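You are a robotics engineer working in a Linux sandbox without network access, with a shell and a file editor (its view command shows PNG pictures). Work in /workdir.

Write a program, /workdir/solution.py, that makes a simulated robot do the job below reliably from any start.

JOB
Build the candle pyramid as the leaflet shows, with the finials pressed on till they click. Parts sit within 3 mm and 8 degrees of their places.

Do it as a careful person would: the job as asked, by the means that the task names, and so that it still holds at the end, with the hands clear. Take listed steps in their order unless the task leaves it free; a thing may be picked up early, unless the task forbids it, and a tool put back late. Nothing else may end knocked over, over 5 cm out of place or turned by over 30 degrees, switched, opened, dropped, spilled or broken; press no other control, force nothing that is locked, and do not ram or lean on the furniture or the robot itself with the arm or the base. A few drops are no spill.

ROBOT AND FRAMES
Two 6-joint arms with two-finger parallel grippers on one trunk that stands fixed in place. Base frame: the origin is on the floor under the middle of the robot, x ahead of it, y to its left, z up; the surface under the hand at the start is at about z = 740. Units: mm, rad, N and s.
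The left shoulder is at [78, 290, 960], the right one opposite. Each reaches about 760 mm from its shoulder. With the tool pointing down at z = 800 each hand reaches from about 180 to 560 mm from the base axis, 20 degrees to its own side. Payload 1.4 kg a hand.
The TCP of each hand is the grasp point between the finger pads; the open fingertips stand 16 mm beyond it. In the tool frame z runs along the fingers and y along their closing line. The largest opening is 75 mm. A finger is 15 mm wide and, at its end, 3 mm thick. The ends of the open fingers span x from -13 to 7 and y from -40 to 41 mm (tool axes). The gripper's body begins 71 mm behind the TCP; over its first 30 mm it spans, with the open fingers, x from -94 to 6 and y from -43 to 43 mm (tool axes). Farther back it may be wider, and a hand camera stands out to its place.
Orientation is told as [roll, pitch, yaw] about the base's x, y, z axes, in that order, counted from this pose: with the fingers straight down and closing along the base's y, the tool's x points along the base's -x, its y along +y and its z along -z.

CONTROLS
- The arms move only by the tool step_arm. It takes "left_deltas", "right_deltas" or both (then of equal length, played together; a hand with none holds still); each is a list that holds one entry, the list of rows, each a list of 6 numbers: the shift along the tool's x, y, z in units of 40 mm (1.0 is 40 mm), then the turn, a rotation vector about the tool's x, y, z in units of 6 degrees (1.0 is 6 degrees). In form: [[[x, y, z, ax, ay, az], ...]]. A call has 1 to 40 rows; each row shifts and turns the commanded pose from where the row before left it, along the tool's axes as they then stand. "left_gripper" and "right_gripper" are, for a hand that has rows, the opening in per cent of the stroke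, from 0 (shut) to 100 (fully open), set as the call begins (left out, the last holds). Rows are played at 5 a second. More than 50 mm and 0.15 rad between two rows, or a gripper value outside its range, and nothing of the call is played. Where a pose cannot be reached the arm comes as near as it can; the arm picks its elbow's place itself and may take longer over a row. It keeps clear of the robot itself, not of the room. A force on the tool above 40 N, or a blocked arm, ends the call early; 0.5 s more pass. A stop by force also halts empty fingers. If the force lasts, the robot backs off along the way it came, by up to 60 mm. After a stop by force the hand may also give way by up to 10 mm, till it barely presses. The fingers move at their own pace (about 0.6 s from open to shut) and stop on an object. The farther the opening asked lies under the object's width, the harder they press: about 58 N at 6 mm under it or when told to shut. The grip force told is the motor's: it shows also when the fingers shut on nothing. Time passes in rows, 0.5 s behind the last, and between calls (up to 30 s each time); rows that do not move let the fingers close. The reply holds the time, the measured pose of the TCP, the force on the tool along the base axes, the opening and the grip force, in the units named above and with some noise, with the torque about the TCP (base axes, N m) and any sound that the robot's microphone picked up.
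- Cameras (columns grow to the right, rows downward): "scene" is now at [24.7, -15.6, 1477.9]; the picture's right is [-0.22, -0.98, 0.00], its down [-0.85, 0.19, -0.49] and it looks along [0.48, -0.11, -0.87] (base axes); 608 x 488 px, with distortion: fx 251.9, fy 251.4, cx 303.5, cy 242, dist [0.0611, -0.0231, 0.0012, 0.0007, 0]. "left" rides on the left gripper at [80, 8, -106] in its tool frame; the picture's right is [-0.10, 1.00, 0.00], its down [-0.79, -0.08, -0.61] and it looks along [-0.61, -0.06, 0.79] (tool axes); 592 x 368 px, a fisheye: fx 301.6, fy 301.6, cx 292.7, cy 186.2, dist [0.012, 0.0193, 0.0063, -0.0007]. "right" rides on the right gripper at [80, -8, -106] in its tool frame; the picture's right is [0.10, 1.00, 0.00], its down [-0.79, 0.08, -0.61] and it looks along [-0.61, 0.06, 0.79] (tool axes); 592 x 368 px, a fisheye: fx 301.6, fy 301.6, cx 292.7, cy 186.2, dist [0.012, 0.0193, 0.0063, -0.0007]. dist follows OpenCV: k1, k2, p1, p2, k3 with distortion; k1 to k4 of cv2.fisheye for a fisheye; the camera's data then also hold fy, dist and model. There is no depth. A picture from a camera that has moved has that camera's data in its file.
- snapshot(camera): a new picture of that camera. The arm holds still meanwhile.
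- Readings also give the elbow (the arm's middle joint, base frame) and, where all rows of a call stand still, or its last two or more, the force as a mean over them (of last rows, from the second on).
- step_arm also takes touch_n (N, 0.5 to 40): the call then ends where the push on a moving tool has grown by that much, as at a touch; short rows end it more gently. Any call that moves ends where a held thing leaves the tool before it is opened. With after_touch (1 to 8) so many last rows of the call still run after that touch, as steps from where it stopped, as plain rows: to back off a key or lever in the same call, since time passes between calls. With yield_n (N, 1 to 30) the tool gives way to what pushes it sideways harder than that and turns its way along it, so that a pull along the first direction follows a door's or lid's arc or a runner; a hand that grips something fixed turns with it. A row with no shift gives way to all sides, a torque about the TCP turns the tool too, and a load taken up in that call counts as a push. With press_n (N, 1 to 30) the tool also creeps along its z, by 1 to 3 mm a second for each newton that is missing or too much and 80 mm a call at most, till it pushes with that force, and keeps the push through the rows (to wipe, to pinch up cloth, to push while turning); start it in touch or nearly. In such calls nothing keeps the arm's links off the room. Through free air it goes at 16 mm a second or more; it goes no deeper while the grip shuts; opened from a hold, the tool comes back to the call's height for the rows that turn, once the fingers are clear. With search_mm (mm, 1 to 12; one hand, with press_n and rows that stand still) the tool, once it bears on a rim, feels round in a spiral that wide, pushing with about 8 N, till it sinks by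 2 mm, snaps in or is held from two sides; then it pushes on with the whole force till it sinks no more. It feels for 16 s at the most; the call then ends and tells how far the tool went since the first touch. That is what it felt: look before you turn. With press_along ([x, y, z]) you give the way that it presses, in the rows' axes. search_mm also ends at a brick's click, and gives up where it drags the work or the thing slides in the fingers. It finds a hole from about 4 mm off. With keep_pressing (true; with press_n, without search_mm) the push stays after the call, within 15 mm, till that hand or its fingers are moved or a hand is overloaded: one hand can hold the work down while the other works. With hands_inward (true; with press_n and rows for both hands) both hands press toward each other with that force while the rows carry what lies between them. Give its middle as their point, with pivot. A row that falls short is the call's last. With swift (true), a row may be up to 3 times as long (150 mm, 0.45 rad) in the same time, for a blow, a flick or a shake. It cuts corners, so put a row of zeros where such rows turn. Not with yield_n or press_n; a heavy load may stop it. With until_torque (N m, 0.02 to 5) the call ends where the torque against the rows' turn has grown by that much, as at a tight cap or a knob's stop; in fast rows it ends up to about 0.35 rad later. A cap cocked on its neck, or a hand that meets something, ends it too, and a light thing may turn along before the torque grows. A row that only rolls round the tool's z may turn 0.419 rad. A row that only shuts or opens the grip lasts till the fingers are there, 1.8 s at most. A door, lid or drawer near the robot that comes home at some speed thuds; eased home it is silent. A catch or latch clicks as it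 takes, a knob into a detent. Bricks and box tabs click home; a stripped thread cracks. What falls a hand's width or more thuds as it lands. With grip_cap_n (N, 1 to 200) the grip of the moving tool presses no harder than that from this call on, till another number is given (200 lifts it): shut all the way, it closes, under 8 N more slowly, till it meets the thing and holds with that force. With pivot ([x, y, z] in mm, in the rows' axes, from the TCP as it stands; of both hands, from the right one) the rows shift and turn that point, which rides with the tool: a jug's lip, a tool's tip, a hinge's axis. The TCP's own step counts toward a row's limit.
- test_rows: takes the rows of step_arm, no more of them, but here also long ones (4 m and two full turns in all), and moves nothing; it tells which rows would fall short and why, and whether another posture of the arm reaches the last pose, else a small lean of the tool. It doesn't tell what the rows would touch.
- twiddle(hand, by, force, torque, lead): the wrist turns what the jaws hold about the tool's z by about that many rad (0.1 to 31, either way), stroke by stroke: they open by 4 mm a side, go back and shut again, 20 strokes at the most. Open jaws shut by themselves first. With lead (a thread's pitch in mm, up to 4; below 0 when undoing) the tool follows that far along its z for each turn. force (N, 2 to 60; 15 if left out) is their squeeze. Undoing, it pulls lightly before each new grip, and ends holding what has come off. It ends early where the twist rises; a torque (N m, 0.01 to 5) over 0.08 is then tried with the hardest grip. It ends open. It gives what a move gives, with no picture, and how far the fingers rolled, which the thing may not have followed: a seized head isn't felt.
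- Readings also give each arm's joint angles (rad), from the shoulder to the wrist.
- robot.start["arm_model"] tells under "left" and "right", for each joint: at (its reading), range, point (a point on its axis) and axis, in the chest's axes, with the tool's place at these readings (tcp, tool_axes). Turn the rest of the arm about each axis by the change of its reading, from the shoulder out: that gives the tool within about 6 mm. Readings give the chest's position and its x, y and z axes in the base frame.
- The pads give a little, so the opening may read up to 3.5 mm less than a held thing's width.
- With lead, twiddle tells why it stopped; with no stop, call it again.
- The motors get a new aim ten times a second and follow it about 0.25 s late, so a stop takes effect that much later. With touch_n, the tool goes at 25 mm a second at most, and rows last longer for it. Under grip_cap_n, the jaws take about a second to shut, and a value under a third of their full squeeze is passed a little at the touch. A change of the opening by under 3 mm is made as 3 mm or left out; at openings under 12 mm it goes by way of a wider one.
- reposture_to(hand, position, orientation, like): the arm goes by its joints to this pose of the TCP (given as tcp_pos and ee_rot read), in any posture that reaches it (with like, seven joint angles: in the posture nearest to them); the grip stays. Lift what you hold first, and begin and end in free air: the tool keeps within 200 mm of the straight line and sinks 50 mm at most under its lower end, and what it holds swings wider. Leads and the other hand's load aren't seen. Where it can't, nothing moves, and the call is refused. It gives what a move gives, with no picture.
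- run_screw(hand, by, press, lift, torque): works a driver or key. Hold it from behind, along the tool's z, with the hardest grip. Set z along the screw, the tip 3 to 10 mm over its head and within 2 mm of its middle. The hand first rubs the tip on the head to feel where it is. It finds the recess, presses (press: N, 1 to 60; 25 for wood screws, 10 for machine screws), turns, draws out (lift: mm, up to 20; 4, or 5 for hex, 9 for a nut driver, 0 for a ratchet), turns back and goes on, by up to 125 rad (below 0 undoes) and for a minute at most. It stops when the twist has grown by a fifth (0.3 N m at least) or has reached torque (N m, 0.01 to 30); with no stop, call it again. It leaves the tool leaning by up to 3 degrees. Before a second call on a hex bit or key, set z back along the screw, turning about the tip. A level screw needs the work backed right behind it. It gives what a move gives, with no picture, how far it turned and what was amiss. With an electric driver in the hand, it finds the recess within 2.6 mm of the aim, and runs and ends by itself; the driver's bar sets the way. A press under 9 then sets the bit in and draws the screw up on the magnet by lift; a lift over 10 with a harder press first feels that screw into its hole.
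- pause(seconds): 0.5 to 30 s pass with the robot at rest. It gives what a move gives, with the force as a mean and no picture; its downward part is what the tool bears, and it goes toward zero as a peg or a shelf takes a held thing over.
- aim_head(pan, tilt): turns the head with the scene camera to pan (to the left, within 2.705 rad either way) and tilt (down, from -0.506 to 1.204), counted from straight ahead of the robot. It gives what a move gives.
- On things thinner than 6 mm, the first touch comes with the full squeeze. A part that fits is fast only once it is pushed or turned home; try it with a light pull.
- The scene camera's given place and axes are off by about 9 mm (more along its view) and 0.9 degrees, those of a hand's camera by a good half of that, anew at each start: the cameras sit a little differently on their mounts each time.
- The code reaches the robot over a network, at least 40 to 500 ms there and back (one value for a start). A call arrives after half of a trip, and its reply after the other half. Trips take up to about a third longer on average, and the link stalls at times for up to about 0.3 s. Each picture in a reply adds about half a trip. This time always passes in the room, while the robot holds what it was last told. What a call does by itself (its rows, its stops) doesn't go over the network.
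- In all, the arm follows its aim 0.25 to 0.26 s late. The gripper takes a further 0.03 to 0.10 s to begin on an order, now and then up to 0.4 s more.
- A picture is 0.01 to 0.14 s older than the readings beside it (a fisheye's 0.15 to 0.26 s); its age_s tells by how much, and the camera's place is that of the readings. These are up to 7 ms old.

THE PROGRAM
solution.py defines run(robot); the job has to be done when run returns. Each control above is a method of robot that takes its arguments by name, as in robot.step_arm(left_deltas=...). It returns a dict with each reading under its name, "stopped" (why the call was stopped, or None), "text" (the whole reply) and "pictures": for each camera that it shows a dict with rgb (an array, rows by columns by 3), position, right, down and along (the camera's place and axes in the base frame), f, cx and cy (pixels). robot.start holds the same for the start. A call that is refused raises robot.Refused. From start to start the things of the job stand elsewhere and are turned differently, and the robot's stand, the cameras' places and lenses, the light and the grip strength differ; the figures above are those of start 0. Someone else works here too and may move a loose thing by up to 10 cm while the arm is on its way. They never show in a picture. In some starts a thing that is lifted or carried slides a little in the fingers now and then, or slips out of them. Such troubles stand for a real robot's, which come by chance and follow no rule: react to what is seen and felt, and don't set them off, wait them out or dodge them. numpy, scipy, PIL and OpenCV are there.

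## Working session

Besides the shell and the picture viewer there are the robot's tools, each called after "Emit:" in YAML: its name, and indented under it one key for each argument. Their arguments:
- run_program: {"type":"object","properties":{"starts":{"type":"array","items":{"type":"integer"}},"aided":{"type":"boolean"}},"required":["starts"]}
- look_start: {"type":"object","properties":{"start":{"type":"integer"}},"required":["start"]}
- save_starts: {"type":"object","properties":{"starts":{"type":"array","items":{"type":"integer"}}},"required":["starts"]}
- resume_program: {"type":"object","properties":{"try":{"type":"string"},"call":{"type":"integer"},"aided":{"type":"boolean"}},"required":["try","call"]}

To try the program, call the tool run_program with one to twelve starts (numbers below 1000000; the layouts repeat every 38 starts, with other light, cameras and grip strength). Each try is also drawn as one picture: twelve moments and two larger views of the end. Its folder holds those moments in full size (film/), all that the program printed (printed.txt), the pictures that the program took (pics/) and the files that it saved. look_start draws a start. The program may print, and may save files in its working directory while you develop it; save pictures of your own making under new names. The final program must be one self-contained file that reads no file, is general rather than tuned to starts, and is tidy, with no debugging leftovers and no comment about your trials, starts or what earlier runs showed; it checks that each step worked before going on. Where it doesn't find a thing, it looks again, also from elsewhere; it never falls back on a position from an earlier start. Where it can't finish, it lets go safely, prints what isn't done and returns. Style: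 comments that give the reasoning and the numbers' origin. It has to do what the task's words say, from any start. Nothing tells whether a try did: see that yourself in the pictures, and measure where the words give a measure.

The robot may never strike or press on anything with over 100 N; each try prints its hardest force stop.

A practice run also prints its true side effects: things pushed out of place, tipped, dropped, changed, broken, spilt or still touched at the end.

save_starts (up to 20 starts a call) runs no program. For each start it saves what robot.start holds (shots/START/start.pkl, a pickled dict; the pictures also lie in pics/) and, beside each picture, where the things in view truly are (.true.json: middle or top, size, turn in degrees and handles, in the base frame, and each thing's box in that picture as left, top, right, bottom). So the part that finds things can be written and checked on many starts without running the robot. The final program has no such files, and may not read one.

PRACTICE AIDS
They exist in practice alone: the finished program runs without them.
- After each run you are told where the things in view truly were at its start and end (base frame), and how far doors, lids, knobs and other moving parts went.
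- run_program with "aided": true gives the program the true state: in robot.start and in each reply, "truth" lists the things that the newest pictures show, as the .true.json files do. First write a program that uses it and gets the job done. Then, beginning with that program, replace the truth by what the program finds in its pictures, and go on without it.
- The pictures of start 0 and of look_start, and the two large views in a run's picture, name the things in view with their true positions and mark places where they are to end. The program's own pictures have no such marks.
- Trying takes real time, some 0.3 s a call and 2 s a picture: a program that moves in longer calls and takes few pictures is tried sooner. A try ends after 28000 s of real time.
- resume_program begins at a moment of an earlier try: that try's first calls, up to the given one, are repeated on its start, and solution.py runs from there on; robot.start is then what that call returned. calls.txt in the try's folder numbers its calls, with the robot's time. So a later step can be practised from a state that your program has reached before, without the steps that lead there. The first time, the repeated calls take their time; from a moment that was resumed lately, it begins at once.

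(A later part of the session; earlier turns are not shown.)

Emit:
run_program:
  starts: [2037,2025,2022,2014,2015,2016,2017,2018,2019,2021,2023,2024]

```text
start 2037: the program ran to its end; ended at 1818 s after 631 calls; force stops 0; side effects: py finial0 on the floor; picture: runs/055_start2037/film.png
truly, at the start (base frame, mm): pyramid base middle [595.0, 60.0, 755.0], turned -90.0 degrees; maple turntable middle [485.0, -185.0, 753.0], turned -90.0 degrees; cherry crown middle [655.0, -136.0, 752.0], turned -100.0 degrees; fan shaft middle [408.0, -84.0, 825.0], turned -90.0 degrees; vane wheel middle [627.0, 272.0, 763.0], turned -91.0 degrees; maple pillar middle [477.0, 358.0, 822.0], turned -103.0 degrees; turned tree middle [353.0, 107.0, 767.0], turned 113.0 degrees; red candle middle [425.0, 370.0, 780.0], turned -103.0 degrees; maple pillar middle [467.0, 311.0, 822.0], turned -103.0 degrees; turned tree middle [358.0, 21.0, 767.0], turned 40.0 degrees; red candle middle [414.0, 323.0, 780.0], turned -103.0 degrees; maple pillar middle [456.0, 264.0, 822.0], turned -103.0 degrees; turned tree middle [505.0, -109.0, 767.0], turned -123.0 degrees; red candle middle [404.0, 276.0, 780.0], turned -103.0 degrees; maple pillar middle [446.0, 218.0, 822.0], turned -103.0 degrees; turned tree middle [599.0, -245.0, 767.0], turned 167.0 degrees
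truly, at the end (base frame, mm): pyramid base middle [589.0, 53.0, 755.0], turned -57.0 degrees; maple turntable middle [589.0, 53.0, 776.0], turned -55.0 degrees; cherry crown middle [655.0, -136.0, 752.0], turned -100.0 degrees; fan shaft middle [394.0, -155.0, 825.0], turned -63.0 degrees; vane wheel middle [627.0, 272.0, 763.0], turned -91.0 degrees; maple pillar middle [481.0, 122.0, 823.0], turned -157.0 degrees; turned tree middle [613.0, 70.0, 791.0], turned 155.0 degrees; red candle middle [451.0, 159.0, 780.0], turned -156.0 degrees; maple pillar middle [441.0, 104.0, 823.0], turned -146.0 degrees; turned tree middle [606.0, 29.0, 791.0], turned 35.0 degrees; red candle middle [407.0, 140.0, 780.0], turned -155.0 degrees; maple pillar middle [646.0, 41.0, 819.0], turned -18.0 degrees; turned tree middle [571.0, 78.0, 791.0], turned -119.0 degrees; red candle middle [362.0, 120.0, 780.0], turned -153.0 degrees; maple pillar middle [325.0, 43.0, 823.0], turned -168.0 degrees; turned tree middle [564.0, 36.0, 791.0], turned -149.0 degrees
A turntable has been seen in its place.
A tree has been seen in its place.
A tree has been seen in its place.
A tree has been seen in its place.
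Trouble: the left arm does not get to where it is sent.
A tree has been seen in its place.
Trouble: no part for this step can be got at.
Trouble: no part for this step can be got at.
Trouble: no part for this step can be got at.
A pillar has been seen in its place.
Trouble: the pillar is not where it was seen.
Trouble: no part for this step can be got at.
Trouble: no part for this step can be got at.
Trouble: no part for this step can be got at.
Trouble: no part for this step can be got at.
Trouble: no part for this step can be got at.
Trouble: no part for this step can be got at.
Trouble: no part for this step can be got at.
Trouble: no part for this step can be got at.
Giving up: too many tries have failed.
Not done: 3 x pillar.
Not done: 4 x candle.
Not done: 1 x crown.
Not done: 4 x finial.
Not done: 1 x fan shaft.
Not done: 1 x vane wheel.

start 2025: the program ran to its end; ended at 2431 s after 1180 calls; force stops 0; side effects: none; picture: runs/055_start2025/film.png
truly, at the start (base frame, mm): pyramid base middle [595.0, 10.0, 755.0], turned -90.0 degrees; maple turntable middle [495.0, -251.0, 753.0], turned -82.0 degrees; cherry crown middle [692.0, -204.0, 752.0], turned -88.0 degrees; fan shaft middle [408.0, -134.0, 825.0], turned -90.0 degrees; vane wheel middle [655.0, 226.0, 763.0], turned -97.0 degrees; maple pillar middle [443.0, 303.0, 822.0], turned -83.0 degrees; turned tree middle [366.0, -66.0, 767.0], turned 0.0 degrees; red candle middle [390.0, 297.0, 780.0], turned -83.0 degrees; maple pillar middle [449.0, 255.0, 822.0], turned -83.0 degrees; turned tree middle [723.0, 39.0, 767.0], turned 32.0 degrees; red candle middle [395.0, 249.0, 780.0], turned -83.0 degrees; maple pillar middle [454.0, 207.0, 822.0], turned -83.0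 degrees; turned tree middle [359.0, -303.0, 767.0], turned 161.0 degrees; red candle middle [401.0, 201.0, 780.0], turned -83.0 degrees; maple pillar middle [460.0, 160.0, 822.0], turned -83.0 degrees; turned tree middle [609.0, -309.0, 767.0], turned 32.0 degrees
truly, at the end (base frame, mm): pyramid base middle [565.0, -9.0, 755.0], turned -51.0 degrees; maple turntable middle [565.0, -8.0, 776.0], turned -49.0 degrees; cherry crown middle [565.0, -8.0, 883.0], turned -51.0 degrees; fan shaft middle [408.0, -134.0, 825.0], turned -90.0 degrees; vane wheel middle [655.0, 226.0, 763.0], turned -97.0 degrees; maple pillar middle [571.0, 49.0, 819.0], turned -110.0 degrees; turned tree middle [585.0, -31.0, 791.0], turned -20.0 degrees; red candle middle [515.0, 53.0, 796.0], turned -103.0 degrees; maple pillar middle [559.0, -66.0, 818.0], turned -120.0 degrees; turned tree middle [542.0, -28.0, 791.0], turned 30.0 degrees; red candle middle [503.0, -60.0, 796.0], turned -103.0 degrees; maple pillar middle [507.0, -2.0, 818.0], turned -148.0 degrees; turned tree middle [545.0, 15.0, 791.0], turned 144.0 degrees; red candle middle [616.0, -70.0, 796.0], turned -76.0 degrees; maple pillar middle [623.0, -15.0, 818.0], turned -112.0 degrees; turned tree middle [587.0, 11.0, 791.0], turned 74.0 degrees
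A turntable has been seen in its place.
A tree has been seen in its place.
A tree has been seen in its place.
A tree has been seen in its place.
A tree has been seen in its place.
A pillar has been seen in its place.
A pillar has been seen in its place.
A pillar has been seen in its place.
Trouble: the pillar has missed its hole.
A pillar has been seen in its place.
A candle has been seen in its place.
A candle has been seen in its place.
A candle has been seen in its place.
A candle has been seen in its place.
A crown has been seen in its place.
A finial has clicked on.
A finial has clicked on.
A finial has clicked on.
Trouble: no part for this step can be got at.
Trouble: no part for this step can be got at.
Trouble: no part for this step can be got at.
Trouble: no part for this step can be got at.
Trouble: no part for this step can be got at.
Trouble: no part for this step can be got at.
Trouble: no part for this step can be got at.
Trouble: no part for this step can be got at.
Trouble: no part for this step can be got at.
Giving up: too many tries have failed.
Not done: 1 x finial.
Not done: 1 x fan shaft.
Not done: 1 x vane wheel.

start 2022: the program ran to its end; ended at 2704 s after 1324 calls; force stops 2, the hardest at 56 N; side effects: none; picture: runs/055_start2022/film.png
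truly, at the start (base frame, mm): pyramid base middle [545.0, 10.0, 755.0], turned -90.0 degrees; maple turntable middle [481.0, -190.0, 753.0], turned -85.0 degrees; cherry crown middle [634.0, -235.0, 752.0], turned -109.0 degrees; fan shaft middle [358.0, -134.0, 825.0], turned -90.0 degrees; vane wheel middle [622.0, 227.0, 763.0], turned -95.0 degrees; maple pillar middle [408.0, 320.0, 822.0], turned -93.0 degrees; turned tree middle [307.0, -22.0, 767.0], turned 74.0 degrees; red candle middle [354.0, 323.0, 780.0], turned -93.0 degrees; maple pillar middle [405.0, 272.0, 822.0], turned -93.0 degrees; turned tree middle [417.0, -101.0, 767.0], turned 111.0 degrees; red candle middle [352.0, 275.0, 780.0], turned -93.0 degrees; maple pillar middle [403.0, 224.0, 822.0], turned -93.0 degrees; turned tree middle [321.0, -89.0, 767.0], turned -30.0 degrees; red candle middle [349.0, 227.0, 780.0], turned -93.0 degrees; maple pillar middle [401.0, 176.0, 822.0], turned -93.0 degrees; turned tree middle [371.0, -307.0, 767.0], turned -177.0 degrees
truly, at the end (base frame, mm): pyramid base middle [524.0, -76.0, 755.0], turned -62.0 degrees; maple turntable middle [524.0, -76.0, 776.0], turned -61.0 degrees; cherry crown middle [524.0, -77.0, 883.0], turned -63.0 degrees; vane wheel middle [525.0, -77.0, 941.0], turned -133.0 degrees; maple pillar middle [469.0, -59.0, 818.0], turned -143.0 degrees; turned tree middle [538.0, -102.0, 791.0], turned 5.0 degrees; maple pillar middle [507.0, -132.0, 818.0], turned -164.0 degrees; turned tree middle [509.0, -50.0, 791.0], turned 161.0 degrees; red candle middle [454.0, -113.0, 796.0], turned -83.0 degrees; maple pillar middle [541.0, -21.0, 818.0], turned -124.0 degrees; turned tree middle [497.0, -91.0, 791.0], turned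 -9.0 degrees; red candle middle [487.0, -6.0, 796.0], turned -85.0 degrees; maple pillar middle [579.0, -94.0, 818.0], turned -123.0 degrees; red candle middle [562.0, -147.0, 796.0], turned -82.0 degrees; walnut finial middle [541.0, -21.0, 895.0], turned -159.0 degrees; walnut finial middle [469.0, -59.0, 895.0], turned 133.0 degrees
A turntable has been seen in its place.
A tree has been seen in its place.
A tree has been seen in its place.
A tree has been seen in its place.
Trouble: the right arm does not get to where it is sent.
Trouble: the right arm stopped: stopped in row 13 (right hand): the force on the tool passed its limit at 56 N (the readings are from after the stop) (hand on the robot's body); the commanded pose is now the measured one.
Trouble: the right arm stopped: stopped in row 13 (right hand): the force on the tool passed its limit at 56 N (the readings are from after the stop) (hand on the robot's body); the commanded pose is now the measured one.
A tree has been seen in its place.
A pillar has been seen in its place.
A pillar has been seen in its place.
Trouble: the pillar has missed its hole.
A pillar has been seen in its place.
A pillar has been seen in its place.
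A candle has been seen in its place.
A candle has been seen in its place.
A candle has been seen in its place.
A candle has been seen in its place.
A crown has been seen in its place.
A finial has clicked on.
Trouble: the finial lies otherwise than it seemed.
A finial has clicked on.
A finial has clicked on.
Trouble: there is no place for the part as it is held.
Trouble: there is no place for the part as it is held.
Trouble: there is no place for the part as it is held.
Trouble: the finial lies otherwise than it seemed.
A finial has clicked on.
A fan shaft has been seen in its place.
A vane wheel has been seen in its place.
The pyramid is built.

start 2014: the program ran to its end; ended at 2536 s after 1256 calls; force stops 0; side effects: none; picture: runs/055_start2014/film.png
truly, at the start (base frame, mm): pyramid base middle [585.0, -48.0, 755.0], turned -88.0 degrees; maple turntable middle [421.0, -306.0, 753.0], turned -14.0 degrees; cherry crown middle [585.0, -240.0, 752.0], turned -90.0 degrees; fan shaft middle [358.0, -184.0, 825.0], turned -90.0 degrees; vane wheel middle [608.0, 164.0, 763.0], turned -79.0 degrees; maple pillar middle [387.0, 222.0, 822.0], turned -85.0 degrees; turned tree middle [413.0, 6.0, 767.0], turned -91.0 degrees; red candle middle [334.0, 217.0, 780.0], turned -85.0 degrees; maple pillar middle [392.0, 174.0, 822.0], turned -85.0 degrees; turned tree middle [462.0, 83.0, 767.0], turned -58.0 degrees; red candle middle [338.0, 169.0, 780.0], turned -85.0 degrees; maple pillar middle [396.0, 126.0, 822.0], turned -85.0 degrees; turned tree middle [314.0, -151.0, 767.0], turned 135.0 degrees; red candle middle [342.0, 121.0, 780.0], turned -85.0 degrees; maple pillar middle [400.0, 78.0, 822.0], turned -85.0 degrees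; turned tree middle [473.0, -200.0, 767.0], turned 84.0 degrees
truly, at the end (base frame, mm): pyramid base middle [527.0, -58.0, 755.0], turned -59.0 degrees; maple turntable middle [527.0, -58.0, 776.0], turned 29.0 degrees; cherry crown middle [527.0, -58.0, 883.0], turned -58.0 degrees; fan shaft middle [527.0, -58.0, 851.0], turned -109.0 degrees; vane wheel middle [527.0, -57.0, 941.0], turned -108.0 degrees; maple pillar middle [514.0, -114.0, 818.0], turned -58.0 degrees; turned tree middle [542.0, -84.0, 791.0], turned -160.0 degrees; red candle middle [459.0, -100.0, 796.0], turned -144.0 degrees; maple pillar middle [471.0, -44.0, 819.0], turned -4.0 degrees; turned tree middle [512.0, -32.0, 791.0], turned -29.0 degrees; red candle middle [486.0, 10.0, 796.0], turned -63.0 degrees; maple pillar middle [541.0, -1.0, 818.0], turned -111.0 degrees; turned tree middle [501.0, -73.0, 791.0], turned -155.0 degrees; red candle middle [570.0, -126.0, 796.0], turned -71.0 degrees; maple pillar middle [584.0, -71.0, 819.0], turned -120.0 degrees; turned tree middle [553.0, -43.0, 791.0], turned 93.0 degrees
A turntable has been seen in its place.
A tree has been seen in its place.
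A tree has been seen in its place.
A tree has been seen in its place.
A tree has been seen in its place.
A pillar has been seen in its place.
A pillar has been seen in its place.
Trouble: the pillar has missed its hole.
Trouble: the pillar has swung in the fingers.
Trouble: the pillar has missed its hole.
A pillar has been seen in its place.
A pillar has been seen in its place.
A candle has been seen in its place.
A candle has been seen in its place.
A candle has been seen in its place.
A candle has been seen in its place.
A crown has been seen in its place.
A finial has clicked on.
A finial has clicked on.
A finial has clicked on.
A finial has clicked on.
A fan shaft has been seen in its place.
A vane wheel has been seen in its place.
The pyramid is built.

start 2015: the program ran to its end; ended at 2032 s after 888 calls; force stops 0; side effects: py pillar3 on the floor; picture: runs/055_start2015/film.png
truly, at the start (base frame, mm): pyramid base middle [552.0, -26.0, 755.0], turned -90.0 degrees; maple turntable middle [474.0, -269.0, 753.0], turned 90.0 degrees; cherry crown middle [618.0, -219.0, 752.0], turned 85.0 degrees; fan shaft middle [377.0, -217.0, 825.0], turned -85.0 degrees; vane wheel middle [602.0, 182.0, 763.0], turned -94.0 degrees; maple pillar middle [394.0, 243.0, 822.0], turned -91.0 degrees; turned tree middle [683.0, -15.0, 767.0], turned 53.0 degrees; red candle middle [340.0, 245.0, 780.0], turned -91.0 degrees; maple pillar middle [393.0, 195.0, 822.0], turned -91.0 degrees; turned tree middle [350.0, -307.0, 767.0], turned -83.0 degrees; red candle middle [339.0, 197.0, 780.0], turned -91.0 degrees; maple pillar middle [392.0, 147.0, 822.0], turned -91.0 degrees; turned tree middle [318.0, -177.0, 767.0], turned 82.0 degrees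; red candle middle [338.0, 149.0, 780.0], turned -91.0 degrees; maple pillar middle [391.0, 99.0, 822.0], turned -91.0 degrees; turned tree middle [584.0, -345.0, 767.0], turned -38.0 degrees
truly, at the end (base frame, mm): pyramid base middle [554.0, -43.0, 755.0], turned -58.0 degrees; maple turntable middle [553.0, -43.0, 776.0], turned 124.0 degrees; cherry crown middle [618.0, -219.0, 752.0], turned 85.0 degrees; fan shaft middle [377.0, -217.0, 825.0], turned -85.0 degrees; vane wheel middle [602.0, 182.0, 763.0], turned -94.0 degrees; maple pillar middle [540.0, -99.0, 819.0], turned -128.0 degrees; turned tree middle [529.0, -60.0, 791.0], turned 36.0 degrees; red candle middle [340.0, 245.0, 780.0], turned -91.0 degrees; maple pillar middle [567.0, 14.0, 819.0], turned -151.0 degrees; turned tree middle [537.0, -18.0, 791.0], turned -142.0 degrees; red candle middle [339.0, 197.0, 780.0], turned -91.0 degrees; maple pillar middle [610.0, -56.0, 819.0], turned -86.0 degrees; turned tree middle [570.0, -68.0, 791.0], turned 117.0 degrees; red candle middle [338.0, 149.0, 780.0], turned -91.0 degrees; maple pillar middle [362.0, -176.0, 9.0], turned -83.0 degrees; turned tree middle [578.0, -26.0, 791.0], turned -13.0 degrees
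A turntable has been seen in its place.
A tree has been seen in its place.
A tree has been seen in its place.
A tree has been seen in its place.
A tree has been seen in its place.
Trouble: the pillar has missed its hole.
Trouble: the pillar has missed its hole.
Trouble: the pillar has slid in the fingers.
Trouble: the pillar has missed its hole.
Trouble: the pillar has missed its hole.
Trouble: the pillar has missed its hole.
A pillar has been seen in its place.
A pillar has been seen in its place.
A pillar has been seen in its place.
Trouble: no part for this step can be got at.
Trouble: no part for this step can be got at.
Trouble: no part for this step can be got at.
Trouble: no part for this step can be got at.
Trouble: no part for this step can be got at.
Trouble: no part for this step can be got at.
Trouble: no part for this step can be got at.
Trouble: no part for this step can be got at.
Trouble: no part for this step can be got at.
Giving up: too many tries have failed.
Not done: 1 x pillar.
Not done: 4 x candle.
Not done: 1 x crown.
Not done: 4 x finial.
Not done: 1 x fan shaft.
Not done: 1 x vane wheel.

start 2016: the program ran to its end; ended at 2514 s after 1284 calls; force stops 0; side effects: none; picture: runs/055_start2016/film.png
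truly, at the start (base frame, mm): pyramid base middle [595.0, -90.0, 755.0], turned -90.0 degrees; maple turntable middle [473.0, -341.0, 753.0], turned -117.0 degrees; cherry crown middle [654.0, -278.0, 752.0], turned -93.0 degrees; fan shaft middle [445.0, -229.0, 825.0], turned -82.0 degrees; vane wheel middle [635.0, 122.0, 763.0], turned 92.0 degrees; maple pillar middle [502.0, 200.0, 822.0], turned -112.0 degrees; turned tree middle [480.0, -52.0, 749.0], turned -170.0 degrees; red candle middle [452.0, 221.0, 780.0], turned -112.0 degrees; maple pillar middle [484.0, 156.0, 822.0], turned -112.0 degrees; turned tree middle [364.0, -341.0, 767.0], turned 33.0 degrees; red candle middle [434.0, 176.0, 780.0], turned -112.0 degrees; maple pillar middle [466.0, 111.0, 822.0], turned -112.0 degrees; turned tree middle [363.0, -107.0, 767.0], turned -19.0 degrees; red candle middle [416.0, 132.0, 780.0], turned -112.0 degrees; maple pillar middle [448.0, 67.0, 822.0], turned -112.0 degrees; turned tree middle [593.0, -385.0, 767.0], turned 94.0 degrees
truly, at the end (base frame, mm): pyramid base middle [549.0, -45.0, 755.0], turned -49.0 degrees; maple turntable middle [548.0, -46.0, 776.0], turned -50.0 degrees; cherry crown middle [548.0, -45.0, 883.0], turned -49.0 degrees; fan shaft middle [548.0, -46.0, 851.0], turned -59.0 degrees; vane wheel middle [548.0, -46.0, 941.0], turned 71.0 degrees; maple pillar middle [490.0, -42.0, 819.0], turned -132.0 degrees; turned tree middle [525.0, -65.0, 791.0], turned 163.0 degrees; red candle middle [609.0, 7.0, 796.0], turned -162.0 degrees; maple pillar middle [545.0, -103.0, 818.0], turned -145.0 degrees; turned tree middle [529.0, -23.0, 791.0], turned 52.0 degrees; red candle middle [496.0, 14.0, 796.0], turned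 -122.0 degrees; maple pillar middle [552.0, 12.0, 818.0], turned -106.0 degrees; turned tree middle [567.0, -69.0, 791.0], turned -66.0 degrees; red candle middle [488.0, -98.0, 796.0], turned -143.0 degrees; maple pillar middle [607.0, -49.0, 819.0], turned -135.0 degrees; red candle middle [603.0, -105.0, 796.0], turned -90.0 degrees
A turntable has been seen in its place.
A tree has been seen in its place.
A tree has been seen in its place.
A tree has been seen in its place.
A tree has been seen in its place.
A pillar has been seen in its place.
Trouble: the pillar has missed its hole.
Trouble: the pillar has missed its hole.
A pillar has been seen in its place.
A pillar has been seen in its place.
A pillar has been seen in its place.
A candle has been seen in its place.
A candle has been seen in its place.
A candle has been seen in its place.
A candle has been seen in its place.
A crown has been seen in its place.
A finial has clicked on.
A finial has clicked on.
A finial has clicked on.
Trouble: the finial lies otherwise than it seemed.
A finial has clicked on.
A fan shaft has been seen in its place.
A vane wheel has been seen in its place.
The pyramid is built.

start 2017: the program ran to its end; ended at 2640 s after 1253 calls; force stops 0; side effects: none; picture: runs/055_start2017/film.png
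truly, at the start (base frame, mm): pyramid base middle [445.0, -40.0, 755.0], turned -90.0 degrees; maple turntable middle [343.0, -306.0, 753.0], turned -110.0 degrees; cherry crown middle [547.0, -244.0, 752.0], turned -93.0 degrees; fan shaft middle [258.0, -184.0, 825.0], turned -90.0 degrees; vane wheel middle [502.0, 185.0, 763.0], turned -86.0 degrees; maple pillar middle [295.0, 264.0, 822.0], turned -74.0 degrees; turned tree middle [312.0, -92.0, 767.0], turned 33.0 degrees; red candle middle [244.0, 249.0, 780.0], turned -74.0 degrees; maple pillar middle [309.0, 218.0, 822.0], turned -74.0 degrees; turned tree middle [308.0, 14.0, 767.0], turned -172.0 degrees; red candle middle [257.0, 203.0, 780.0], turned -74.0 degrees; maple pillar middle [322.0, 171.0, 822.0], turned -74.0 degrees; turned tree middle [201.0, -186.0, 767.0], turned 133.0 degrees; red candle middle [270.0, 157.0, 780.0], turned -74.0 degrees; maple pillar middle [335.0, 125.0, 822.0], turned -74.0 degrees; turned tree middle [387.0, -208.0, 767.0], turned 112.0 degrees
truly, at the end (base frame, mm): pyramid base middle [429.0, -57.0, 755.0], turned -101.0 degrees; maple turntable middle [429.0, -57.0, 776.0], turned -100.0 degrees; cherry crown middle [428.0, -57.0, 882.0], turned -11.0 degrees; fan shaft middle [428.0, -57.0, 851.0], turned -69.0 degrees; vane wheel middle [429.0, -56.0, 941.0], turned -152.0 degrees; maple pillar middle [380.0, -90.0, 818.0], turned -79.0 degrees; red candle middle [352.0, -42.0, 796.0], turned -135.0 degrees; maple pillar middle [396.0, -9.0, 818.0], turned -98.0 degrees; turned tree middle [423.0, -87.0, 791.0], turned -141.0 degrees; red candle middle [414.0, -135.0, 796.0], turned -114.0 degrees; maple pillar middle [461.0, -105.0, 818.0], turned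 -172.0 degrees; turned tree middle [399.0, -52.0, 791.0], turned -21.0 degrees; red candle middle [444.0, 21.0, 796.0], turned -45.0 degrees; red candle middle [508.0, -72.0, 796.0], turned -75.0 degrees; walnut finial middle [396.0, -9.0, 895.0], turned 136.0 degrees; walnut finial middle [380.0, -90.0, 895.0], turned -160.0 degrees
A turntable has been seen in its place.
A tree has been seen in its place.
A tree has been seen in its place.
A tree has been seen in its place.
Trouble: the right arm has no free way.
A tree has been seen in its place.
Trouble: the pillar has missed its hole.
Trouble: the pillar has missed its hole.
A pillar has been seen in its place.
A pillar has been seen in its place.
A pillar has been seen in its place.
A pillar has been seen in its place.
A candle has been seen in its place.
A candle has been seen in its place.
A candle has been seen in its place.
A candle has been seen in its place.
A crown has been seen in its place.
A finial has clicked on.
A finial has clicked on.
A finial has clicked on.
A finial has clicked on.
A fan shaft has been seen in its place.
Trouble: the vane wheel lies otherwise than it seemed.
Trouble: the vane wheel lies otherwise than it seemed.
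A vane wheel has been seen in its place.
The pyramid is built.

start 2018: the program ran to its end; ended at 2727 s after 1340 calls; force stops 0; side effects: none; picture: runs/055_start2018/film.png
truly, at the start (base frame, mm): pyramid base middle [502.0, 44.0, 755.0], turned -92.0 degrees; maple turntable middle [405.0, -182.0, 753.0], turned -105.0 degrees; cherry crown middle [577.0, -184.0, 752.0], turned 14.0 degrees; fan shaft middle [308.0, -84.0, 825.0], turned -90.0 degrees; vane wheel middle [528.0, 275.0, 763.0], turned -81.0 degrees; maple pillar middle [368.0, 342.0, 822.0], turned -85.0 degrees; turned tree middle [255.0, 300.0, 767.0], turned 79.0 degrees; red candle middle [315.0, 337.0, 780.0], turned -85.0 degrees; maple pillar middle [373.0, 294.0, 822.0], turned -85.0 degrees; turned tree middle [270.0, -24.0, 767.0], turned -155.0 degrees; red candle middle [319.0, 289.0, 780.0], turned -85.0 degrees; maple pillar middle [377.0, 246.0, 822.0], turned -85.0 degrees; turned tree middle [257.0, -152.0, 767.0], turned -87.0 degrees; red candle middle [323.0, 242.0, 780.0], turned -85.0 degrees; maple pillar middle [381.0, 198.0, 822.0], turned -85.0 degrees; turned tree middle [260.0, 121.0, 767.0], turned 130.0 degrees
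truly, at the end (base frame, mm): pyramid base middle [487.0, 43.0, 755.0], turned -80.0 degrees; maple turntable middle [487.0, 43.0, 776.0], turned -74.0 degrees; cherry crown middle [487.0, 43.0, 883.0], turned 10.0 degrees; fan shaft middle [486.0, 43.0, 851.0], turned -60.0 degrees; vane wheel middle [486.0, 43.0, 941.0], turned -110.0 degrees; maple pillar middle [439.0, 76.0, 819.0], turned -133.0 degrees; red candle middle [474.0, 122.0, 796.0], turned 175.0 degrees; maple pillar middle [454.0, -4.0, 818.0], turned -121.0 degrees; turned tree middle [458.0, 34.0, 791.0], turned -20.0 degrees; red candle middle [408.0, 29.0, 796.0], turned -45.0 degrees; red candle middle [501.0, -36.0, 796.0], turned -84.0 degrees; walnut finial middle [439.0, 76.0, 895.0], turned 50.0 degrees; walnut finial middle [454.0, -4.0, 895.0], turned -74.0 degrees; walnut finial middle [520.0, 91.0, 895.0], turned -175.0 degrees; felt dauber middle [310.0, 428.0, 767.0], turned -90.0 degrees; turned lid middle [308.0, 505.0, 756.0], turned -90.0 degrees
A turntable has been seen in its place.
A tree has been seen in its place.
A tree has been seen in its place.
A tree has been seen in its place.
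A tree has been seen in its place.
A pillar has been seen in its place.
A pillar has been seen in its place.
A pillar has been seen in its place.
A pillar has been seen in its place.
A candle has been seen in its place.
A candle has been seen in its place.
A candle has been seen in its place.
A candle has been seen in its place.
A crown has been seen in its place.
Trouble: the right arm stopped: stopped in row 8 (right hand): the held thing left the tool; the commanded pose is now the measured one.
Trouble: the finial has left the fingers.
A finial has clicked on.
A finial has clicked on.
Trouble: the finial is not where it was seen.
A finial has clicked on.
Trouble: the left arm does not get to where it is sent.
A finial has clicked on.
A fan shaft has been seen in its place.
A vane wheel has been seen in its place.
The pyramid is built.

start 2019: the program ran to its end; ended at 2745 s after 1131 calls; force stops 0; side effects: none; picture: runs/055_start2019/film.png
truly, at the start (base frame, mm): pyramid base middle [445.0, 110.0, 755.0], turned -90.0 degrees; maple turntable middle [335.0, -128.0, 753.0], turned -88.0 degrees; cherry crown middle [502.0, -107.0, 752.0], turned 89.0 degrees; fan shaft middle [258.0, -34.0, 825.0], turned -90.0 degrees; vane wheel middle [486.0, 333.0, 763.0], turned -98.0 degrees; maple pillar middle [336.0, 423.0, 822.0], turned -85.0 degrees; turned tree middle [320.0, 173.0, 767.0], turned -13.0 degrees; red candle middle [283.0, 419.0, 780.0], turned -85.0 degrees; maple pillar middle [341.0, 376.0, 822.0], turned -85.0 degrees; turned tree middle [216.0, 63.0, 767.0], turned 6.0 degrees; red candle middle [287.0, 371.0, 780.0], turned -85.0 degrees; maple pillar middle [345.0, 328.0, 822.0], turned -85.0 degrees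; turned tree middle [206.0, 293.0, 767.0], turned -73.0 degrees; red candle middle [291.0, 323.0, 780.0], turned -85.0 degrees; maple pillar middle [349.0, 280.0, 822.0], turned -85.0 degrees; turned tree middle [219.0, 129.0, 767.0], turned 66.0 degrees
truly, at the end (base frame, mm): pyramid base middle [443.0, 111.0, 755.0], turned -89.0 degrees; maple turntable middle [443.0, 111.0, 776.0], turned -1.0 degrees; cherry crown middle [443.0, 111.0, 883.0], turned -179.0 degrees; vane wheel middle [443.0, 112.0, 941.0], turned -129.0 degrees; red candle middle [442.0, 191.0, 796.0], turned -115.0 degrees; maple pillar middle [402.0, 70.0, 818.0], turned -138.0 degrees; red candle middle [363.0, 110.0, 796.0], turned 178.0 degrees; maple pillar middle [401.0, 152.0, 818.0], turned -100.0 degrees; turned tree middle [413.0, 112.0, 791.0], turned -63.0 degrees; red candle middle [444.0, 31.0, 796.0], turned -93.0 degrees; walnut finial middle [402.0, 70.0, 895.0], turned -146.0 degrees; walnut finial middle [401.0, 152.0, 895.0], turned -85.0 degrees; walnut finial middle [483.0, 153.0, 895.0], turned 133.0 degrees; felt dauber middle [260.0, 478.0, 767.0], turned -90.0 degrees; cherry jam plug middle [305.0, -500.0, 762.0], turned -90.0 degrees; turned lid middle [258.0, 555.0, 756.0], turned -90.0 degrees
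A turntable has been seen in its place.
A tree has been seen in its place.
A tree has been seen in its place.
A tree has been seen in its place.
A tree has been seen in its place.
A pillar has been seen in its place.
Trouble: the pillar has missed its hole.
A pillar has been seen in its place.
A pillar has been seen in its place.
A pillar has been seen in its place.
A candle has been seen in its place.
A candle has been seen in its place.
A candle has been seen in its place.
A candle has been seen in its place.
A crown has been seen in its place.
A finial has clicked on.
A finial has clicked on.
A finial has clicked on.
A finial has clicked on.
A fan shaft has been seen in its place.
A vane wheel has been seen in its place.
The pyramid is built.

start 2021: the program ran to its end; ended at 2297 s after 1132 calls; force stops 0; side effects: none; picture: runs/055_start2021/film.png
truly, at the start (base frame, mm): pyramid base middle [631.0, -42.0, 755.0], turned -86.0 degrees; maple turntable middle [488.0, -278.0, 753.0], turned -93.0 degrees; cherry crown middle [648.0, -272.0, 752.0], turned -96.0 degrees; fan shaft middle [408.0, -184.0, 825.0], turned -90.0 degrees; vane wheel middle [633.0, 165.0, 763.0], turned -91.0 degrees; maple pillar middle [481.0, 249.0, 822.0], turned -98.0 degrees; turned tree middle [352.0, -63.0, 767.0], turned 162.0 degrees; red candle middle [427.0, 257.0, 780.0], turned -98.0 degrees; maple pillar middle [474.0, 201.0, 822.0], turned -98.0 degrees; turned tree middle [374.0, -150.0, 767.0], turned 19.0 degrees; red candle middle [420.0, 209.0, 780.0], turned -98.0 degrees; maple pillar middle [467.0, 154.0, 822.0], turned -98.0 degrees; turned tree middle [501.0, -199.0, 767.0], turned 84.0 degrees; red candle middle [413.0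, 162.0, 780.0], turned -98.0 degrees; maple pillar middle [460.0, 106.0, 822.0], turned -98.0 degrees; turned tree middle [500.0, -11.0, 767.0], turned 85.0 degrees
truly, at the end (base frame, mm): pyramid base middle [607.0, -10.0, 755.0], turned -47.0 degrees; maple turntable middle [607.0, -10.0, 776.0], turned -48.0 degrees; cherry crown middle [607.0, -10.0, 882.0], turned -47.0 degrees; fan shaft middle [607.0, -9.0, 851.0], turned -66.0 degrees; vane wheel middle [607.0, -9.0, 941.0], turned 3.0 degrees; maple pillar middle [609.0, 48.0, 818.0], turned -116.0 degrees; red candle middle [548.0, -64.0, 796.0], turned -74.0 degrees; maple pillar middle [548.0, -7.0, 818.0], turned -75.0 degrees; turned tree middle [587.0, 12.0, 791.0], turned -10.0 degrees; red candle middle [553.0, 49.0, 796.0], turned -107.0 degrees; maple pillar middle [604.0, -68.0, 818.0], turned -132.0 degrees; turned tree middle [585.0, -30.0, 791.0], turned 67.0 degrees; red candle middle [661.0, -68.0, 796.0], turned -86.0 degrees; walnut finial middle [609.0, 48.0, 895.0], turned -147.0 degrees; walnut finial middle [548.0, -7.0, 895.0], turned 179.0 degrees; walnut finial middle [664.0, -12.0, 895.0], turned -118.0 degrees
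A turntable has been seen in its place.
A tree has been seen in its place.
A tree has been seen in its place.
A tree has been seen in its place.
A tree has been seen in its place.
A pillar has been seen in its place.
A pillar has been seen in its place.
A pillar has been seen in its place.
Trouble: the pillar has missed its hole.
A pillar has been seen in its place.
A candle has been seen in its place.
A candle has been seen in its place.
A candle has been seen in its place.
A candle has been seen in its place.
A crown has been seen in its place.
A finial has clicked on.
A finial has clicked on.
A finial has clicked on.
A finial has clicked on.
A fan shaft has been seen in its place.
A vane wheel has been seen in its place.
The pyramid is built.

start 2023: the program ran to its end; ended at 2186 s after 1126 calls; force stops 0; side effects: none; picture: runs/055_start2023/film.png
truly, at the start (base frame, mm): pyramid base middle [584.0, 16.0, 755.0], turned 174.0 degrees; maple turntable middle [468.0, -233.0, 753.0], turned 4.0 degrees; cherry crown middle [619.0, -214.0, 752.0], turned 79.0 degrees; fan shaft middle [358.0, -134.0, 825.0], turned -90.0 degrees; vane wheel middle [589.0, 232.0, 763.0], turned -92.0 degrees; maple pillar middle [405.0, 303.0, 822.0], turned -96.0 degrees; turned tree middle [302.0, -144.0, 767.0], turned -50.0 degrees; red candle middle [351.0, 309.0, 780.0], turned -96.0 degrees; maple pillar middle [400.0, 256.0, 822.0], turned -96.0 degrees; turned tree middle [484.0, -123.0, 767.0], turned -157.0 degrees; red candle middle [346.0, 261.0, 780.0], turned -96.0 degrees; maple pillar middle [394.0, 208.0, 822.0], turned -96.0 degrees; turned tree middle [312.0, -80.0, 767.0], turned -144.0 degrees; red candle middle [341.0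, 214.0, 780.0], turned -96.0 degrees; maple pillar middle [389.0, 160.0, 822.0], turned -96.0 degrees; turned tree middle [404.0, 34.0, 767.0], turned 157.0 degrees
truly, at the end (base frame, mm): pyramid base middle [555.0, 15.0, 755.0], turned 143.0 degrees; maple turntable middle [554.0, 15.0, 776.0], turned 51.0 degrees; cherry crown middle [555.0, 15.0, 883.0], turned 143.0 degrees; vane wheel middle [555.0, 16.0, 941.0], turned -117.0 degrees; maple pillar middle [497.0, 7.0, 818.0], turned -133.0 degrees; turned tree middle [535.0, -9.0, 791.0], turned -67.0 degrees; red candle middle [603.0, 78.0, 796.0], turned 155.0 degrees; maple pillar middle [547.0, 72.0, 818.0], turned -116.0 degrees; red candle middle [619.0, -33.0, 796.0], turned -53.0 degrees; maple pillar middle [562.0, -43.0, 818.0], turned -119.0 degrees; turned tree middle [531.0, 34.0, 791.0], turned -142.0 degrees; red candle middle [506.0, -49.0, 796.0], turned -103.0 degrees; red candle middle [491.0, 63.0, 796.0], turned -33.0 degrees; walnut finial middle [612.0, 23.0, 895.0], turned -138.0 degrees; walnut finial middle [497.0, 7.0, 895.0], turned 174.0 degrees; walnut finial middle [547.0, 72.0, 895.0], turned -147.0 degrees
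A turntable has been seen in its place.
A tree has been seen in its place.
A tree has been seen in its place.
A tree has been seen in its place.
A tree has been seen in its place.
A pillar has been seen in its place.
A pillar has been seen in its place.
A pillar has been seen in its place.
A pillar has been seen in its place.
A candle has been seen in its place.
A candle has been seen in its place.
A candle has been seen in its place.
A candle has been seen in its place.
A crown has been seen in its place.
Trouble: the finial is not where it was expected.
A finial has clicked on.
A finial has clicked on.
A finial has clicked on.
A finial has clicked on.
A fan shaft has been seen in its place.
A vane wheel has been seen in its place.
The pyramid is built.

start 2024: the program ran to its end; ended at 2469 s after 1079 calls; force stops 0; side effects: none; picture: runs/055_start2024/film.png
truly, at the start (base frame, mm): pyramid base middle [445.0, 10.0, 755.0], turned -90.0 degrees; maple turntable middle [366.0, -201.0, 753.0], turned -82.0 degrees; cherry crown middle [518.0, -202.0, 752.0], turned -105.0 degrees; fan shaft middle [258.0, -134.0, 825.0], turned -90.0 degrees; vane wheel middle [480.0, 217.0, 763.0], turned -175.0 degrees; maple pillar middle [312.0, 277.0, 822.0], turned -90.0 degrees; turned tree middle [203.0, 185.0, 767.0], turned -162.0 degrees; red candle middle [258.0, 277.0, 780.0], turned -90.0 degrees; maple pillar middle [312.0, 229.0, 822.0], turned -90.0 degrees; turned tree middle [201.0, -294.0, 767.0], turned 13.0 degrees; red candle middle [258.0, 229.0, 780.0], turned -90.0 degrees; maple pillar middle [312.0, 181.0, 822.0], turned -90.0 degrees; turned tree middle [320.0, 10.0, 767.0], turned -176.0 degrees; red candle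 middle [258.0, 181.0, 780.0], turned -90.0 degrees; maple pillar middle [312.0, 133.0, 822.0], turned -90.0 degrees; turned tree middle [299.0, -118.0, 767.0], turned -137.0 degrees
truly, at the end (base frame, mm): pyramid base middle [444.0, 10.0, 755.0], turned -90.0 degrees; maple turntable middle [443.0, 11.0, 776.0], turned -91.0 degrees; cherry crown middle [443.0, 10.0, 883.0], turned -90.0 degrees; fan shaft middle [443.0, 11.0, 851.0], turned -60.0 degrees; vane wheel middle [443.0, 11.0, 941.0], turned 159.0 degrees; maple pillar middle [402.0, 51.0, 819.0], turned -98.0 degrees; turned tree middle [414.0, 11.0, 791.0], turned -161.0 degrees; red candle middle [364.0, 10.0, 796.0], turned -151.0 degrees; maple pillar middle [403.0, -31.0, 818.0], turned -146.0 degrees; red candle middle [443.0, 90.0, 796.0], turned -49.0 degrees; red candle middle [445.0, -70.0, 796.0], turned -119.0 degrees; walnut finial middle [403.0, -31.0, 895.0], turned -157.0 degrees; walnut finial middle [402.0, 51.0, 895.0], turned 179.0 degrees; walnut finial middle [484.0, 52.0, 895.0], turned -155.0 degrees; turned pot middle [260.0, 545.0, 759.0], turned -90.0 degrees; turned lid middle [258.0, 455.0, 756.0], turned -90.0 degrees
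A turntable has been seen in its place.
A tree has been seen in its place.
A tree has been seen in its place.
A tree has been seen in its place.
A tree has been seen in its place.
A pillar has been seen in its place.
A pillar has been seen in its place.
A pillar has been seen in its place.
A pillar has been seen in its place.
A candle has been seen in its place.
A candle has been seen in its place.
A candle has been seen in its place.
A candle has been seen in its place.
A crown has been seen in its place.
A finial has clicked on.
A finial has clicked on.
A finial has clicked on.
A finial has clicked on.
A fan shaft has been seen in its place.
A vane wheel has been seen in its place.
The pyramid is built.
```

```bash
cd /workdir && sed -n 1,330p src/p8_job.py
```

```text
# ---------------------------------------------------------------- the job

# The leaflet's steps after the base: the part, what carries it, where on that its foot goes, and the mouths.
STEPS = [(TURNTABLE, BASE, [23.2 * UP], [7.8]),
         (TREE, TURNTABLE, TREE_FEET, [7.2]),
         (PILLAR, BASE, PILLAR_FEET, [12]),
         (CANDLE, BASE, CUPS, [10.5]),
         (CROWN, BASE, [130 * UP], [17]),
         (FINIAL, PILLAR, [131 * UP], [8]),
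         (SHAFT, CROWN, [-100 * UP], [125, 20]),
         (WHEEL, SHAFT, [148.6 * UP], [13.4])]
TIGHT = CANDLE, FINIAL
REGRASP = 5.0       # the cost of setting a part down and taking it anew
AWKWARD = 7.0       # a grasp that costs more is worth avoiding
HOPELESS = 25.0     # what it counts to have no grasp at all
SURE_REACH = 630.0  # from an arm's root, to a part that lies on the bench
RELEASED, LEANING = sigmas(1, 2.5, 1.5, 1), sigmas(2.5, 2, 10, 1)   # a part let go in its seat, a tree in a cup
EIGHTHS = turn_z(np.arange(0, 360, 45) * DEG)


def seats_on(things, step):
    shape, carrier, feet, mouths = step
    seats = [Seat(shape, thing, frame(foot), mouths) for thing in things if thing.shape is carrier for foot in feet]
    return sorted(seats, key=lambda seat: -seat.place[0])   # far ones first, while the way to them is free


def pyramid_on(base, steps):
    """The base with the seats of all parts that these steps put on it."""
    things = [base]
    for step in steps:
        things += seats_on(things, step)
    return things


def is_tippy(thing):
    return thing.shape in (TREE, PILLAR, SHAFT) and not tilt_of(thing.pose)


def carried(things, way):
    return [Thing(thing.shape, way @ thing.pose, FIXED) for thing in things]


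def swept(parts, base, way):
    """The parts that the base would brush on that move."""
    centres = np.linspace(base.place, moved(way, base.place), 5)[:, :2]
    gaps = [cKDTree(moved(part.pose, part.shape.skin)[:, :2]).query(centres)[0] - BASE.radius for part in parts]
    return [part for part, gap in zip(parts, gaps) if gap.min() < min(gap[0] - 0.5, 11)]


class Builder(Handler):
    site = np.zeros(3)  # where the base was last found to stand well
    ready_for = None    # the number of the step that the bench was last made ready for

    def build(self):
        if not self.things:  #DEV-
            self.get_to_know()
            checkpoint(self, "survey")  #DEV
        for _ in range(40):     # twice the number of parts, since some may have to be set again
            if not self.persist():
                return
        raise Trouble("parts keep coming off")

    def advance(self, thorough):
        """Sets the next part in the leaflet's order and tells whether there was one. If not, the hands go clear."""
        self.heed_pops()
        for number, step in enumerate(STEPS):
            if self.open_seats(step):
                if any(arm.held and arm.held.shape is not step[0] for arm in self.arms):
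                    self.deliver(self.places_aside())
                if thorough and not any(arm.held for arm in self.arms):
                    self.prepare(number)
                for _ in range(8 if thorough and step[0] is PILLAR else 0):
                    if not any(self.rake_in(finial, self.open_seats(step)[0]) for finial in self.loose(FINIAL)):
                        break
                self.fill(self.open_seats(step)[0])
                checkpoint(self, step[0].name)  #DEV
                return True
        self.back_off(True)
        return False

    def heed_pops(self):
        """A finial that was bumped loose looks like the others, so all of them are then pressed again."""
        for arm in self.arms:
            for finial in self.all(FINIAL) if arm.pops else ():
                if finial.foot is not None:
                    finial.hang(None, finial.pose, RELEASED)
                    finial.foot, finial.clicked, finial.presses = None, False, 1
            arm.pops = 0

    def prepare(self, number):
        if np.linalg.norm(self.one(BASE).place - self.site) > 15:
            self.set_base(number)
        elif number != self.ready_for:
            self.clear_behind(number)
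        self.site = self.one(BASE).place
        if number != self.ready_for and STEPS[number][0] in (PILLAR, CANDLE, CROWN):
            # Once the pillars stand, a hand reaches in between them only where the spin nears its limit.
            self.square_turntable(3 if STEPS[number][0] is PILLAR else 5)
        self.ready_for = number

    def get_to_know(self):
        """Surveys the bench, and looks again from elsewhere while that fails or a part is missing."""
        for pan in (0, 0.25, -0.25):
            try:
                self.survey(pan)
                break
            except Trouble as trouble:
                print(f"Trouble: {trouble}.")
        else:
            raise Trouble("the kit cannot be made out")
        for _ in range(2):
            if any(len(self.all(shape)) < count for shape, count in COUNTS.items() if shape is not LEAFLET):
                self.take_stock()

    def find_missing(self):
        """A tree or a pillar that is found upright in its hole needs no pressing, so it counts as set."""
        known = list(self.things)
        super().find_missing()
        for seat in seats_on(self.things, STEPS[1]) + seats_on(self.things, STEPS[2]):
            for part in self.loose(seat.shape):
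                if part not in known and seat.has(part, 2):
                    seat.keep(part)

    def persist(self):
        """Advances by one part, and after trouble tries anew. The last tries leave out what only prepares."""
        for attempt in range(9):
            try:
                return self.advance(attempt < 5)
            except Trouble as trouble:
                print(f"Trouble: {trouble}.")
                note("TROUBLE", trouble); trouble_hook(self)  #DEV
                self.recover(isinstance(trouble, Changed), attempt % 3 == 2)
        raise Trouble("too many tries have failed")

    def recover(self, changed, afresh):
        """Backs off, and takes stock if the bench has changed. To begin afresh, it also empties the hands."""
        for arm in self.arms:
            if not arm.is_parked():
                self.mishaps.append(arm.pose)
                arm.doubt += np.diag([0.004, 0.004]) ** 2   # a contact may have taught it wrong leads
        for attempt in range(4):
            try:
                self.back_off(afresh and attempt < 2)
            except Trouble as trouble:
                print(f"Trouble: {trouble}.")
                note("TROUBLE2", trouble)  #DEV
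                changed = True
                for arm in self.arms:
                    with contextlib.suppress(Trouble):
                        self.draw_back(arm)
            if all(arm.is_parked() for arm in self.arms):
                return self.take_stock() if changed or afresh else None
        raise Trouble("an arm cannot get clear")

    def back_off(self, emptied):
        for arm in sorted(self.arms, key=lambda arm: (arm.held is not None, -arm.opening)):
            if arm.held and arm.held.clicked:
                seats = [seat for step in STEPS if step[0] is arm.held.shape for seat in seats_on(self.things, step)]
                self.finish([arm], min(seats, key=lambda seat: np.linalg.norm(seat.offset(arm.held))))
            if arm.held and emptied and self.best_place(self.places_aside())[0] < np.inf:
                self.deliver(self.places_aside())
            self.park(arm)

    def places_aside(self):
        """Where the held part can be put down: as it would rest, or failing that, however it sits in the fingers."""
        part, relief = self.arms[0].held or self.arms[1].held, self.relief()
        stations = self.stations_for(part.shape, relief)
        for station in stations:
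            station.rest = REGRASP * is_tippy(station)
        spots = self.free_spots(relief, part.shape.reach + 10)
        for spot, heading, lean in itertools.product(spots, (-45, 0, 45), (0, 30)):
            rotation = attitude(heading * DEG, lean * DEG)
            depth = -(np.r_[FINGER_POINTS, moved(part.local, part.shape.skin)] @ rotation[2]).min()
            stations.append(Seat(part.shape, None, frame(spot + (depth + 2) * UP, rotation) @ part.local))
            stations[-1].rest = HOPELESS
        return stations

    def open_seats(self, step):
        self.one(step[1])
        return [seat for seat in seats_on(self.things, step)
                if not any(part.parent is seat.parent and seat.has(part, 5) for part in self.all(seat.shape))]

    def loose(self, shape):
        return [part for part in self.all(shape) if part.parent is None]

    def pick_cost(self, part, relief):
        return Holds(self.arms, part, relief).costs.min()

    def set_base(self, number):
        """Slides and turns the base by one of its cups, if need be, so that all seats and all parts can be got at."""
        base = self.one(BASE)
        group = [base] + [thing for thing in self.things if base in thing.chain()[1:]]
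        staying = []
        for _ in range(8):  # the cup turns a little in the grip, and parts may have to be moved in between
            parts = [part for shape in (FINIAL, TREE, TURNTABLE, CROWN, WHEEL)
                     for part in self.loose(shape) if part not in staying]
            move = self.plan_base(group, parts, number)
            blocking = swept(parts, base, move[0]) if move else []
            if blocking:
                if not self.move_aside(blocking[0], *carried([base], move[0])):
                    staying.append(blocking[0])
                continue
            if move:
                self.drag(group, *move)
            if not (self.clear_behind(number) or move):
                return

    def plan_base(self, group, parts, number):
        """The best move for the base, if any is worth while. The parts can be taken out of its way."""
        base = group[0]
        small = sorted((part for part in parts if part.shape.is_small), key=lambda part: -part.middle[0])
        now = {part: self.pick_cost(part, self.relief([part])) for part in parts}
        at_best = {part: np.clip(self.pick_cost(part, self.relief([*group, part])), AWKWARD, 3 * HOPELESS)
                   for part in small}

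        def cost(way, limit):
            there, gone = Thing(BASE, way @ base.pose, FIXED), swept(parts, base, way)
            total = sum(2 * REGRASP + now[part] for part in gone)
            for part in small:
                if total < limit and part not in gone and np.linalg.norm(part.middle - there.middle) < 250:
                    then = self.pick_cost(part, self.relief([*group, *gone, part], [there]))
                    total += np.clip(then, at_best[part], 3 * HOPELESS) - at_best[part]
            return total + self.hardest_seat(there, number, limit - total)

        shifts = [np.zeros(3)] + [length * level(way * DEG)
                                  for length in (20, 40, 60, 85, 115) for way in range(90, 271, 30)]
        cups = [Thing(CUP, frame(cup), FIXED, base) for cup in CUPS]
        return self.plan_slide(group, cups, shifts, range(-42, 43, 14), cost, parts)

    def shift_rack(self, part):
        """Makes room for a part by sliding the long rack, by less than what would count as out of place."""
        for rack in self.all(LONG_RACK):
            riders = [shaft for shaft in self.loose(SHAFT) if stands_in(shaft, rack)]
            home, group = self.homes.setdefault(rack, rack.place), [rack, *riders, *self.all(SLEEVE)]
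            shifts = [home - rack.place + length * level(way * DEG) for length in (25, 40) for way in range(0, 360, 45)]
            bars = [Thing(BAR, frame([0, y, 0], turn_z(90 * DEG)), FIXED, rack) for y in (-30, 0, 30)]

            def cost(way, limit):
                return self.pick_cost(part, self.relief([part, *group], carried(group, way)))

            move = self.plan_slide(group, bars, shifts, [0], cost)
            if move:
                self.drag(group, *move)

    def square_turntable(self, within):
        """Turns the turntable back by one of its trees, to within so many degrees, since any touch spins it."""
        turntable, trees = self.one(TURNTABLE), self.all(TREE)

        def cost(way, limit):
            return HOPELESS * np.allclose(way, np.eye(4))

        for attempt in range(5):
            spin = -wrapped(bearing(turntable.local[:3, 0]), 90 * DEG) / DEG
            note("SPIN", spin)  #DEV
            askew = abs(spin) > within + attempt / 2
            move = askew and self.plan_slide([turntable, *trees], trees, [np.zeros(3)], [spin], cost)
            if not move:
                return
            self.drag([turntable, *trees], *move)

    def plan_slide(self, group, handles, shifts, spins, cost, movable=()):
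        """The move of a thing, with what stands in it, that lowers the cost most for the least effort, if one does."""
        thing, fixed, others, whole = group[0], self.relief([*group, *movable]), self.relief(group), self.relief()
        holds = [Holds(self.arms, handle, whole, picking=False) for handle in handles]
        tools = np.reshape([each.tools for each in holds], (-1, 4, 4))
        openings = np.ravel([each.openings for each in holds])
        moves = [(1 + np.linalg.norm(shift) / 70 + (spin / 35) ** 2, shift, spin * DEG)
                 for shift in shifts for spin in spins]
        least, best = cost(np.eye(4), np.inf), None
        for effort, shift, spin in sorted(moves, key=lambda move: move[0]):
            shares = np.linspace(0, 1, 5)
            ways = frame(thing.place + shares[:, None] * shift, turn_z(shares * spin)) @ frame(-thing.place)
            gaps = fixed.gaps(moved(ways @ thing.pose, thing.shape.skin), below=-1.0)
            if effort + 1.5 > least or gaps.min() < min(gaps[0], 11):
                continue
            total = effort + cost(ways[-1], least - effort)
            if total < least:
                drags = np.stack([each.costs for each in holds], 1).reshape(2, -1)
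                for (arm, each), way in itertools.product(zip(self.arms, drags), ways[2::2]):
                    each[each < np.inf] += pose_costs(arm, way @ tools[each < np.inf], others, openings.max())
                if drags.min() < np.inf:
                    which, grasp = np.unravel_index(drags.argmin(), drags.shape)
                    least, best = total, (ways[-1], self.arms[which], tools[grasp], openings[grasp])
                    note("  base move", thing.shape.name, shift, spin / DEG, total - effort, drags.min())  #DEV
        return best

    def drag(self, group, way, arm, tool, opening):
        thing, slack = group[0], group[0].slack
        aim = self.grasp(arm, thing, tool, opening, opening - PICK_ROOM)
        # The pads have already drawn the thing to the middle between them.
        goal = way @ arm.pose @ frame(moved(inverse(arm.pose), aim[:3, 3]) * [0, 1, 0])
        try:
            arm.glide(goal, 5.0, learn=False)
            if thing.shape is TURNTABLE:    # a millimetre at a tree is two degrees
                arm.settle(goal, arm.place, 0.5)
        finally:
            for each in group:
                if each.parent not in group:
                    each.hang(each.parent, way @ each.pose, each.slack)
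            self.release(arm)
        thing.slack = slack * [4, 4, 1, 1, 1, 3]
        self.see([arm], thing)
        thing.slack = slack
        note("  base now", thing.place, bearing(thing.local[:3, 0]) / DEG)  #DEV

    def foresee(self, base, number, without=(), besides=()):
        """The relief as it will be when the step of that number begins."""
        used = [BASE] + [step[0] for step in STEPS[:number]]
        gone = [thing for thing in self.things if thing.shape in used or thing.foot is not None]
        return self.relief([*without, *gone], [*besides, *pyramid_on(base, STEPS[:number])])

    def hardest_seat(self, base, now, limit):
        """The cost of the hardest seat from this step on, on a base in that place, or any cost over the limit."""
        worst = 0.0
        for number in (3, 5, 1, 2, 6, 7):   # the likeliest to be hard come first
            if number >= now and worst < min(limit, HOPELESS):
                relief = self.foresee(base, number)
                for seat in seats_on(pyramid_on(base, STEPS[:number]), STEPS[number]):
                    if worst < min(limit, HOPELESS):
                        worst = max(worst, seat.find_holds(self.arms, relief).costs.min())
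        return min(worst, HOPELESS)

    def clear_behind(self, now):
        """Brings parts of later steps out from where the growing pyramid would shut them in; tells whether it has."""
        base, cleared = self.one(BASE), False
        for number, step in list(enumerate(STEPS))[now + 1:]:
            for part in self.loose(step[0]):
                cost = self.pick_cost(part, self.foresee(base, number + 1, self.all(step[0])))
                if cost > AWKWARD and self.pick_cost(part, self.relief([part])) < cost - REGRASP:
                    cleared |= self.move_aside(part, base)
```

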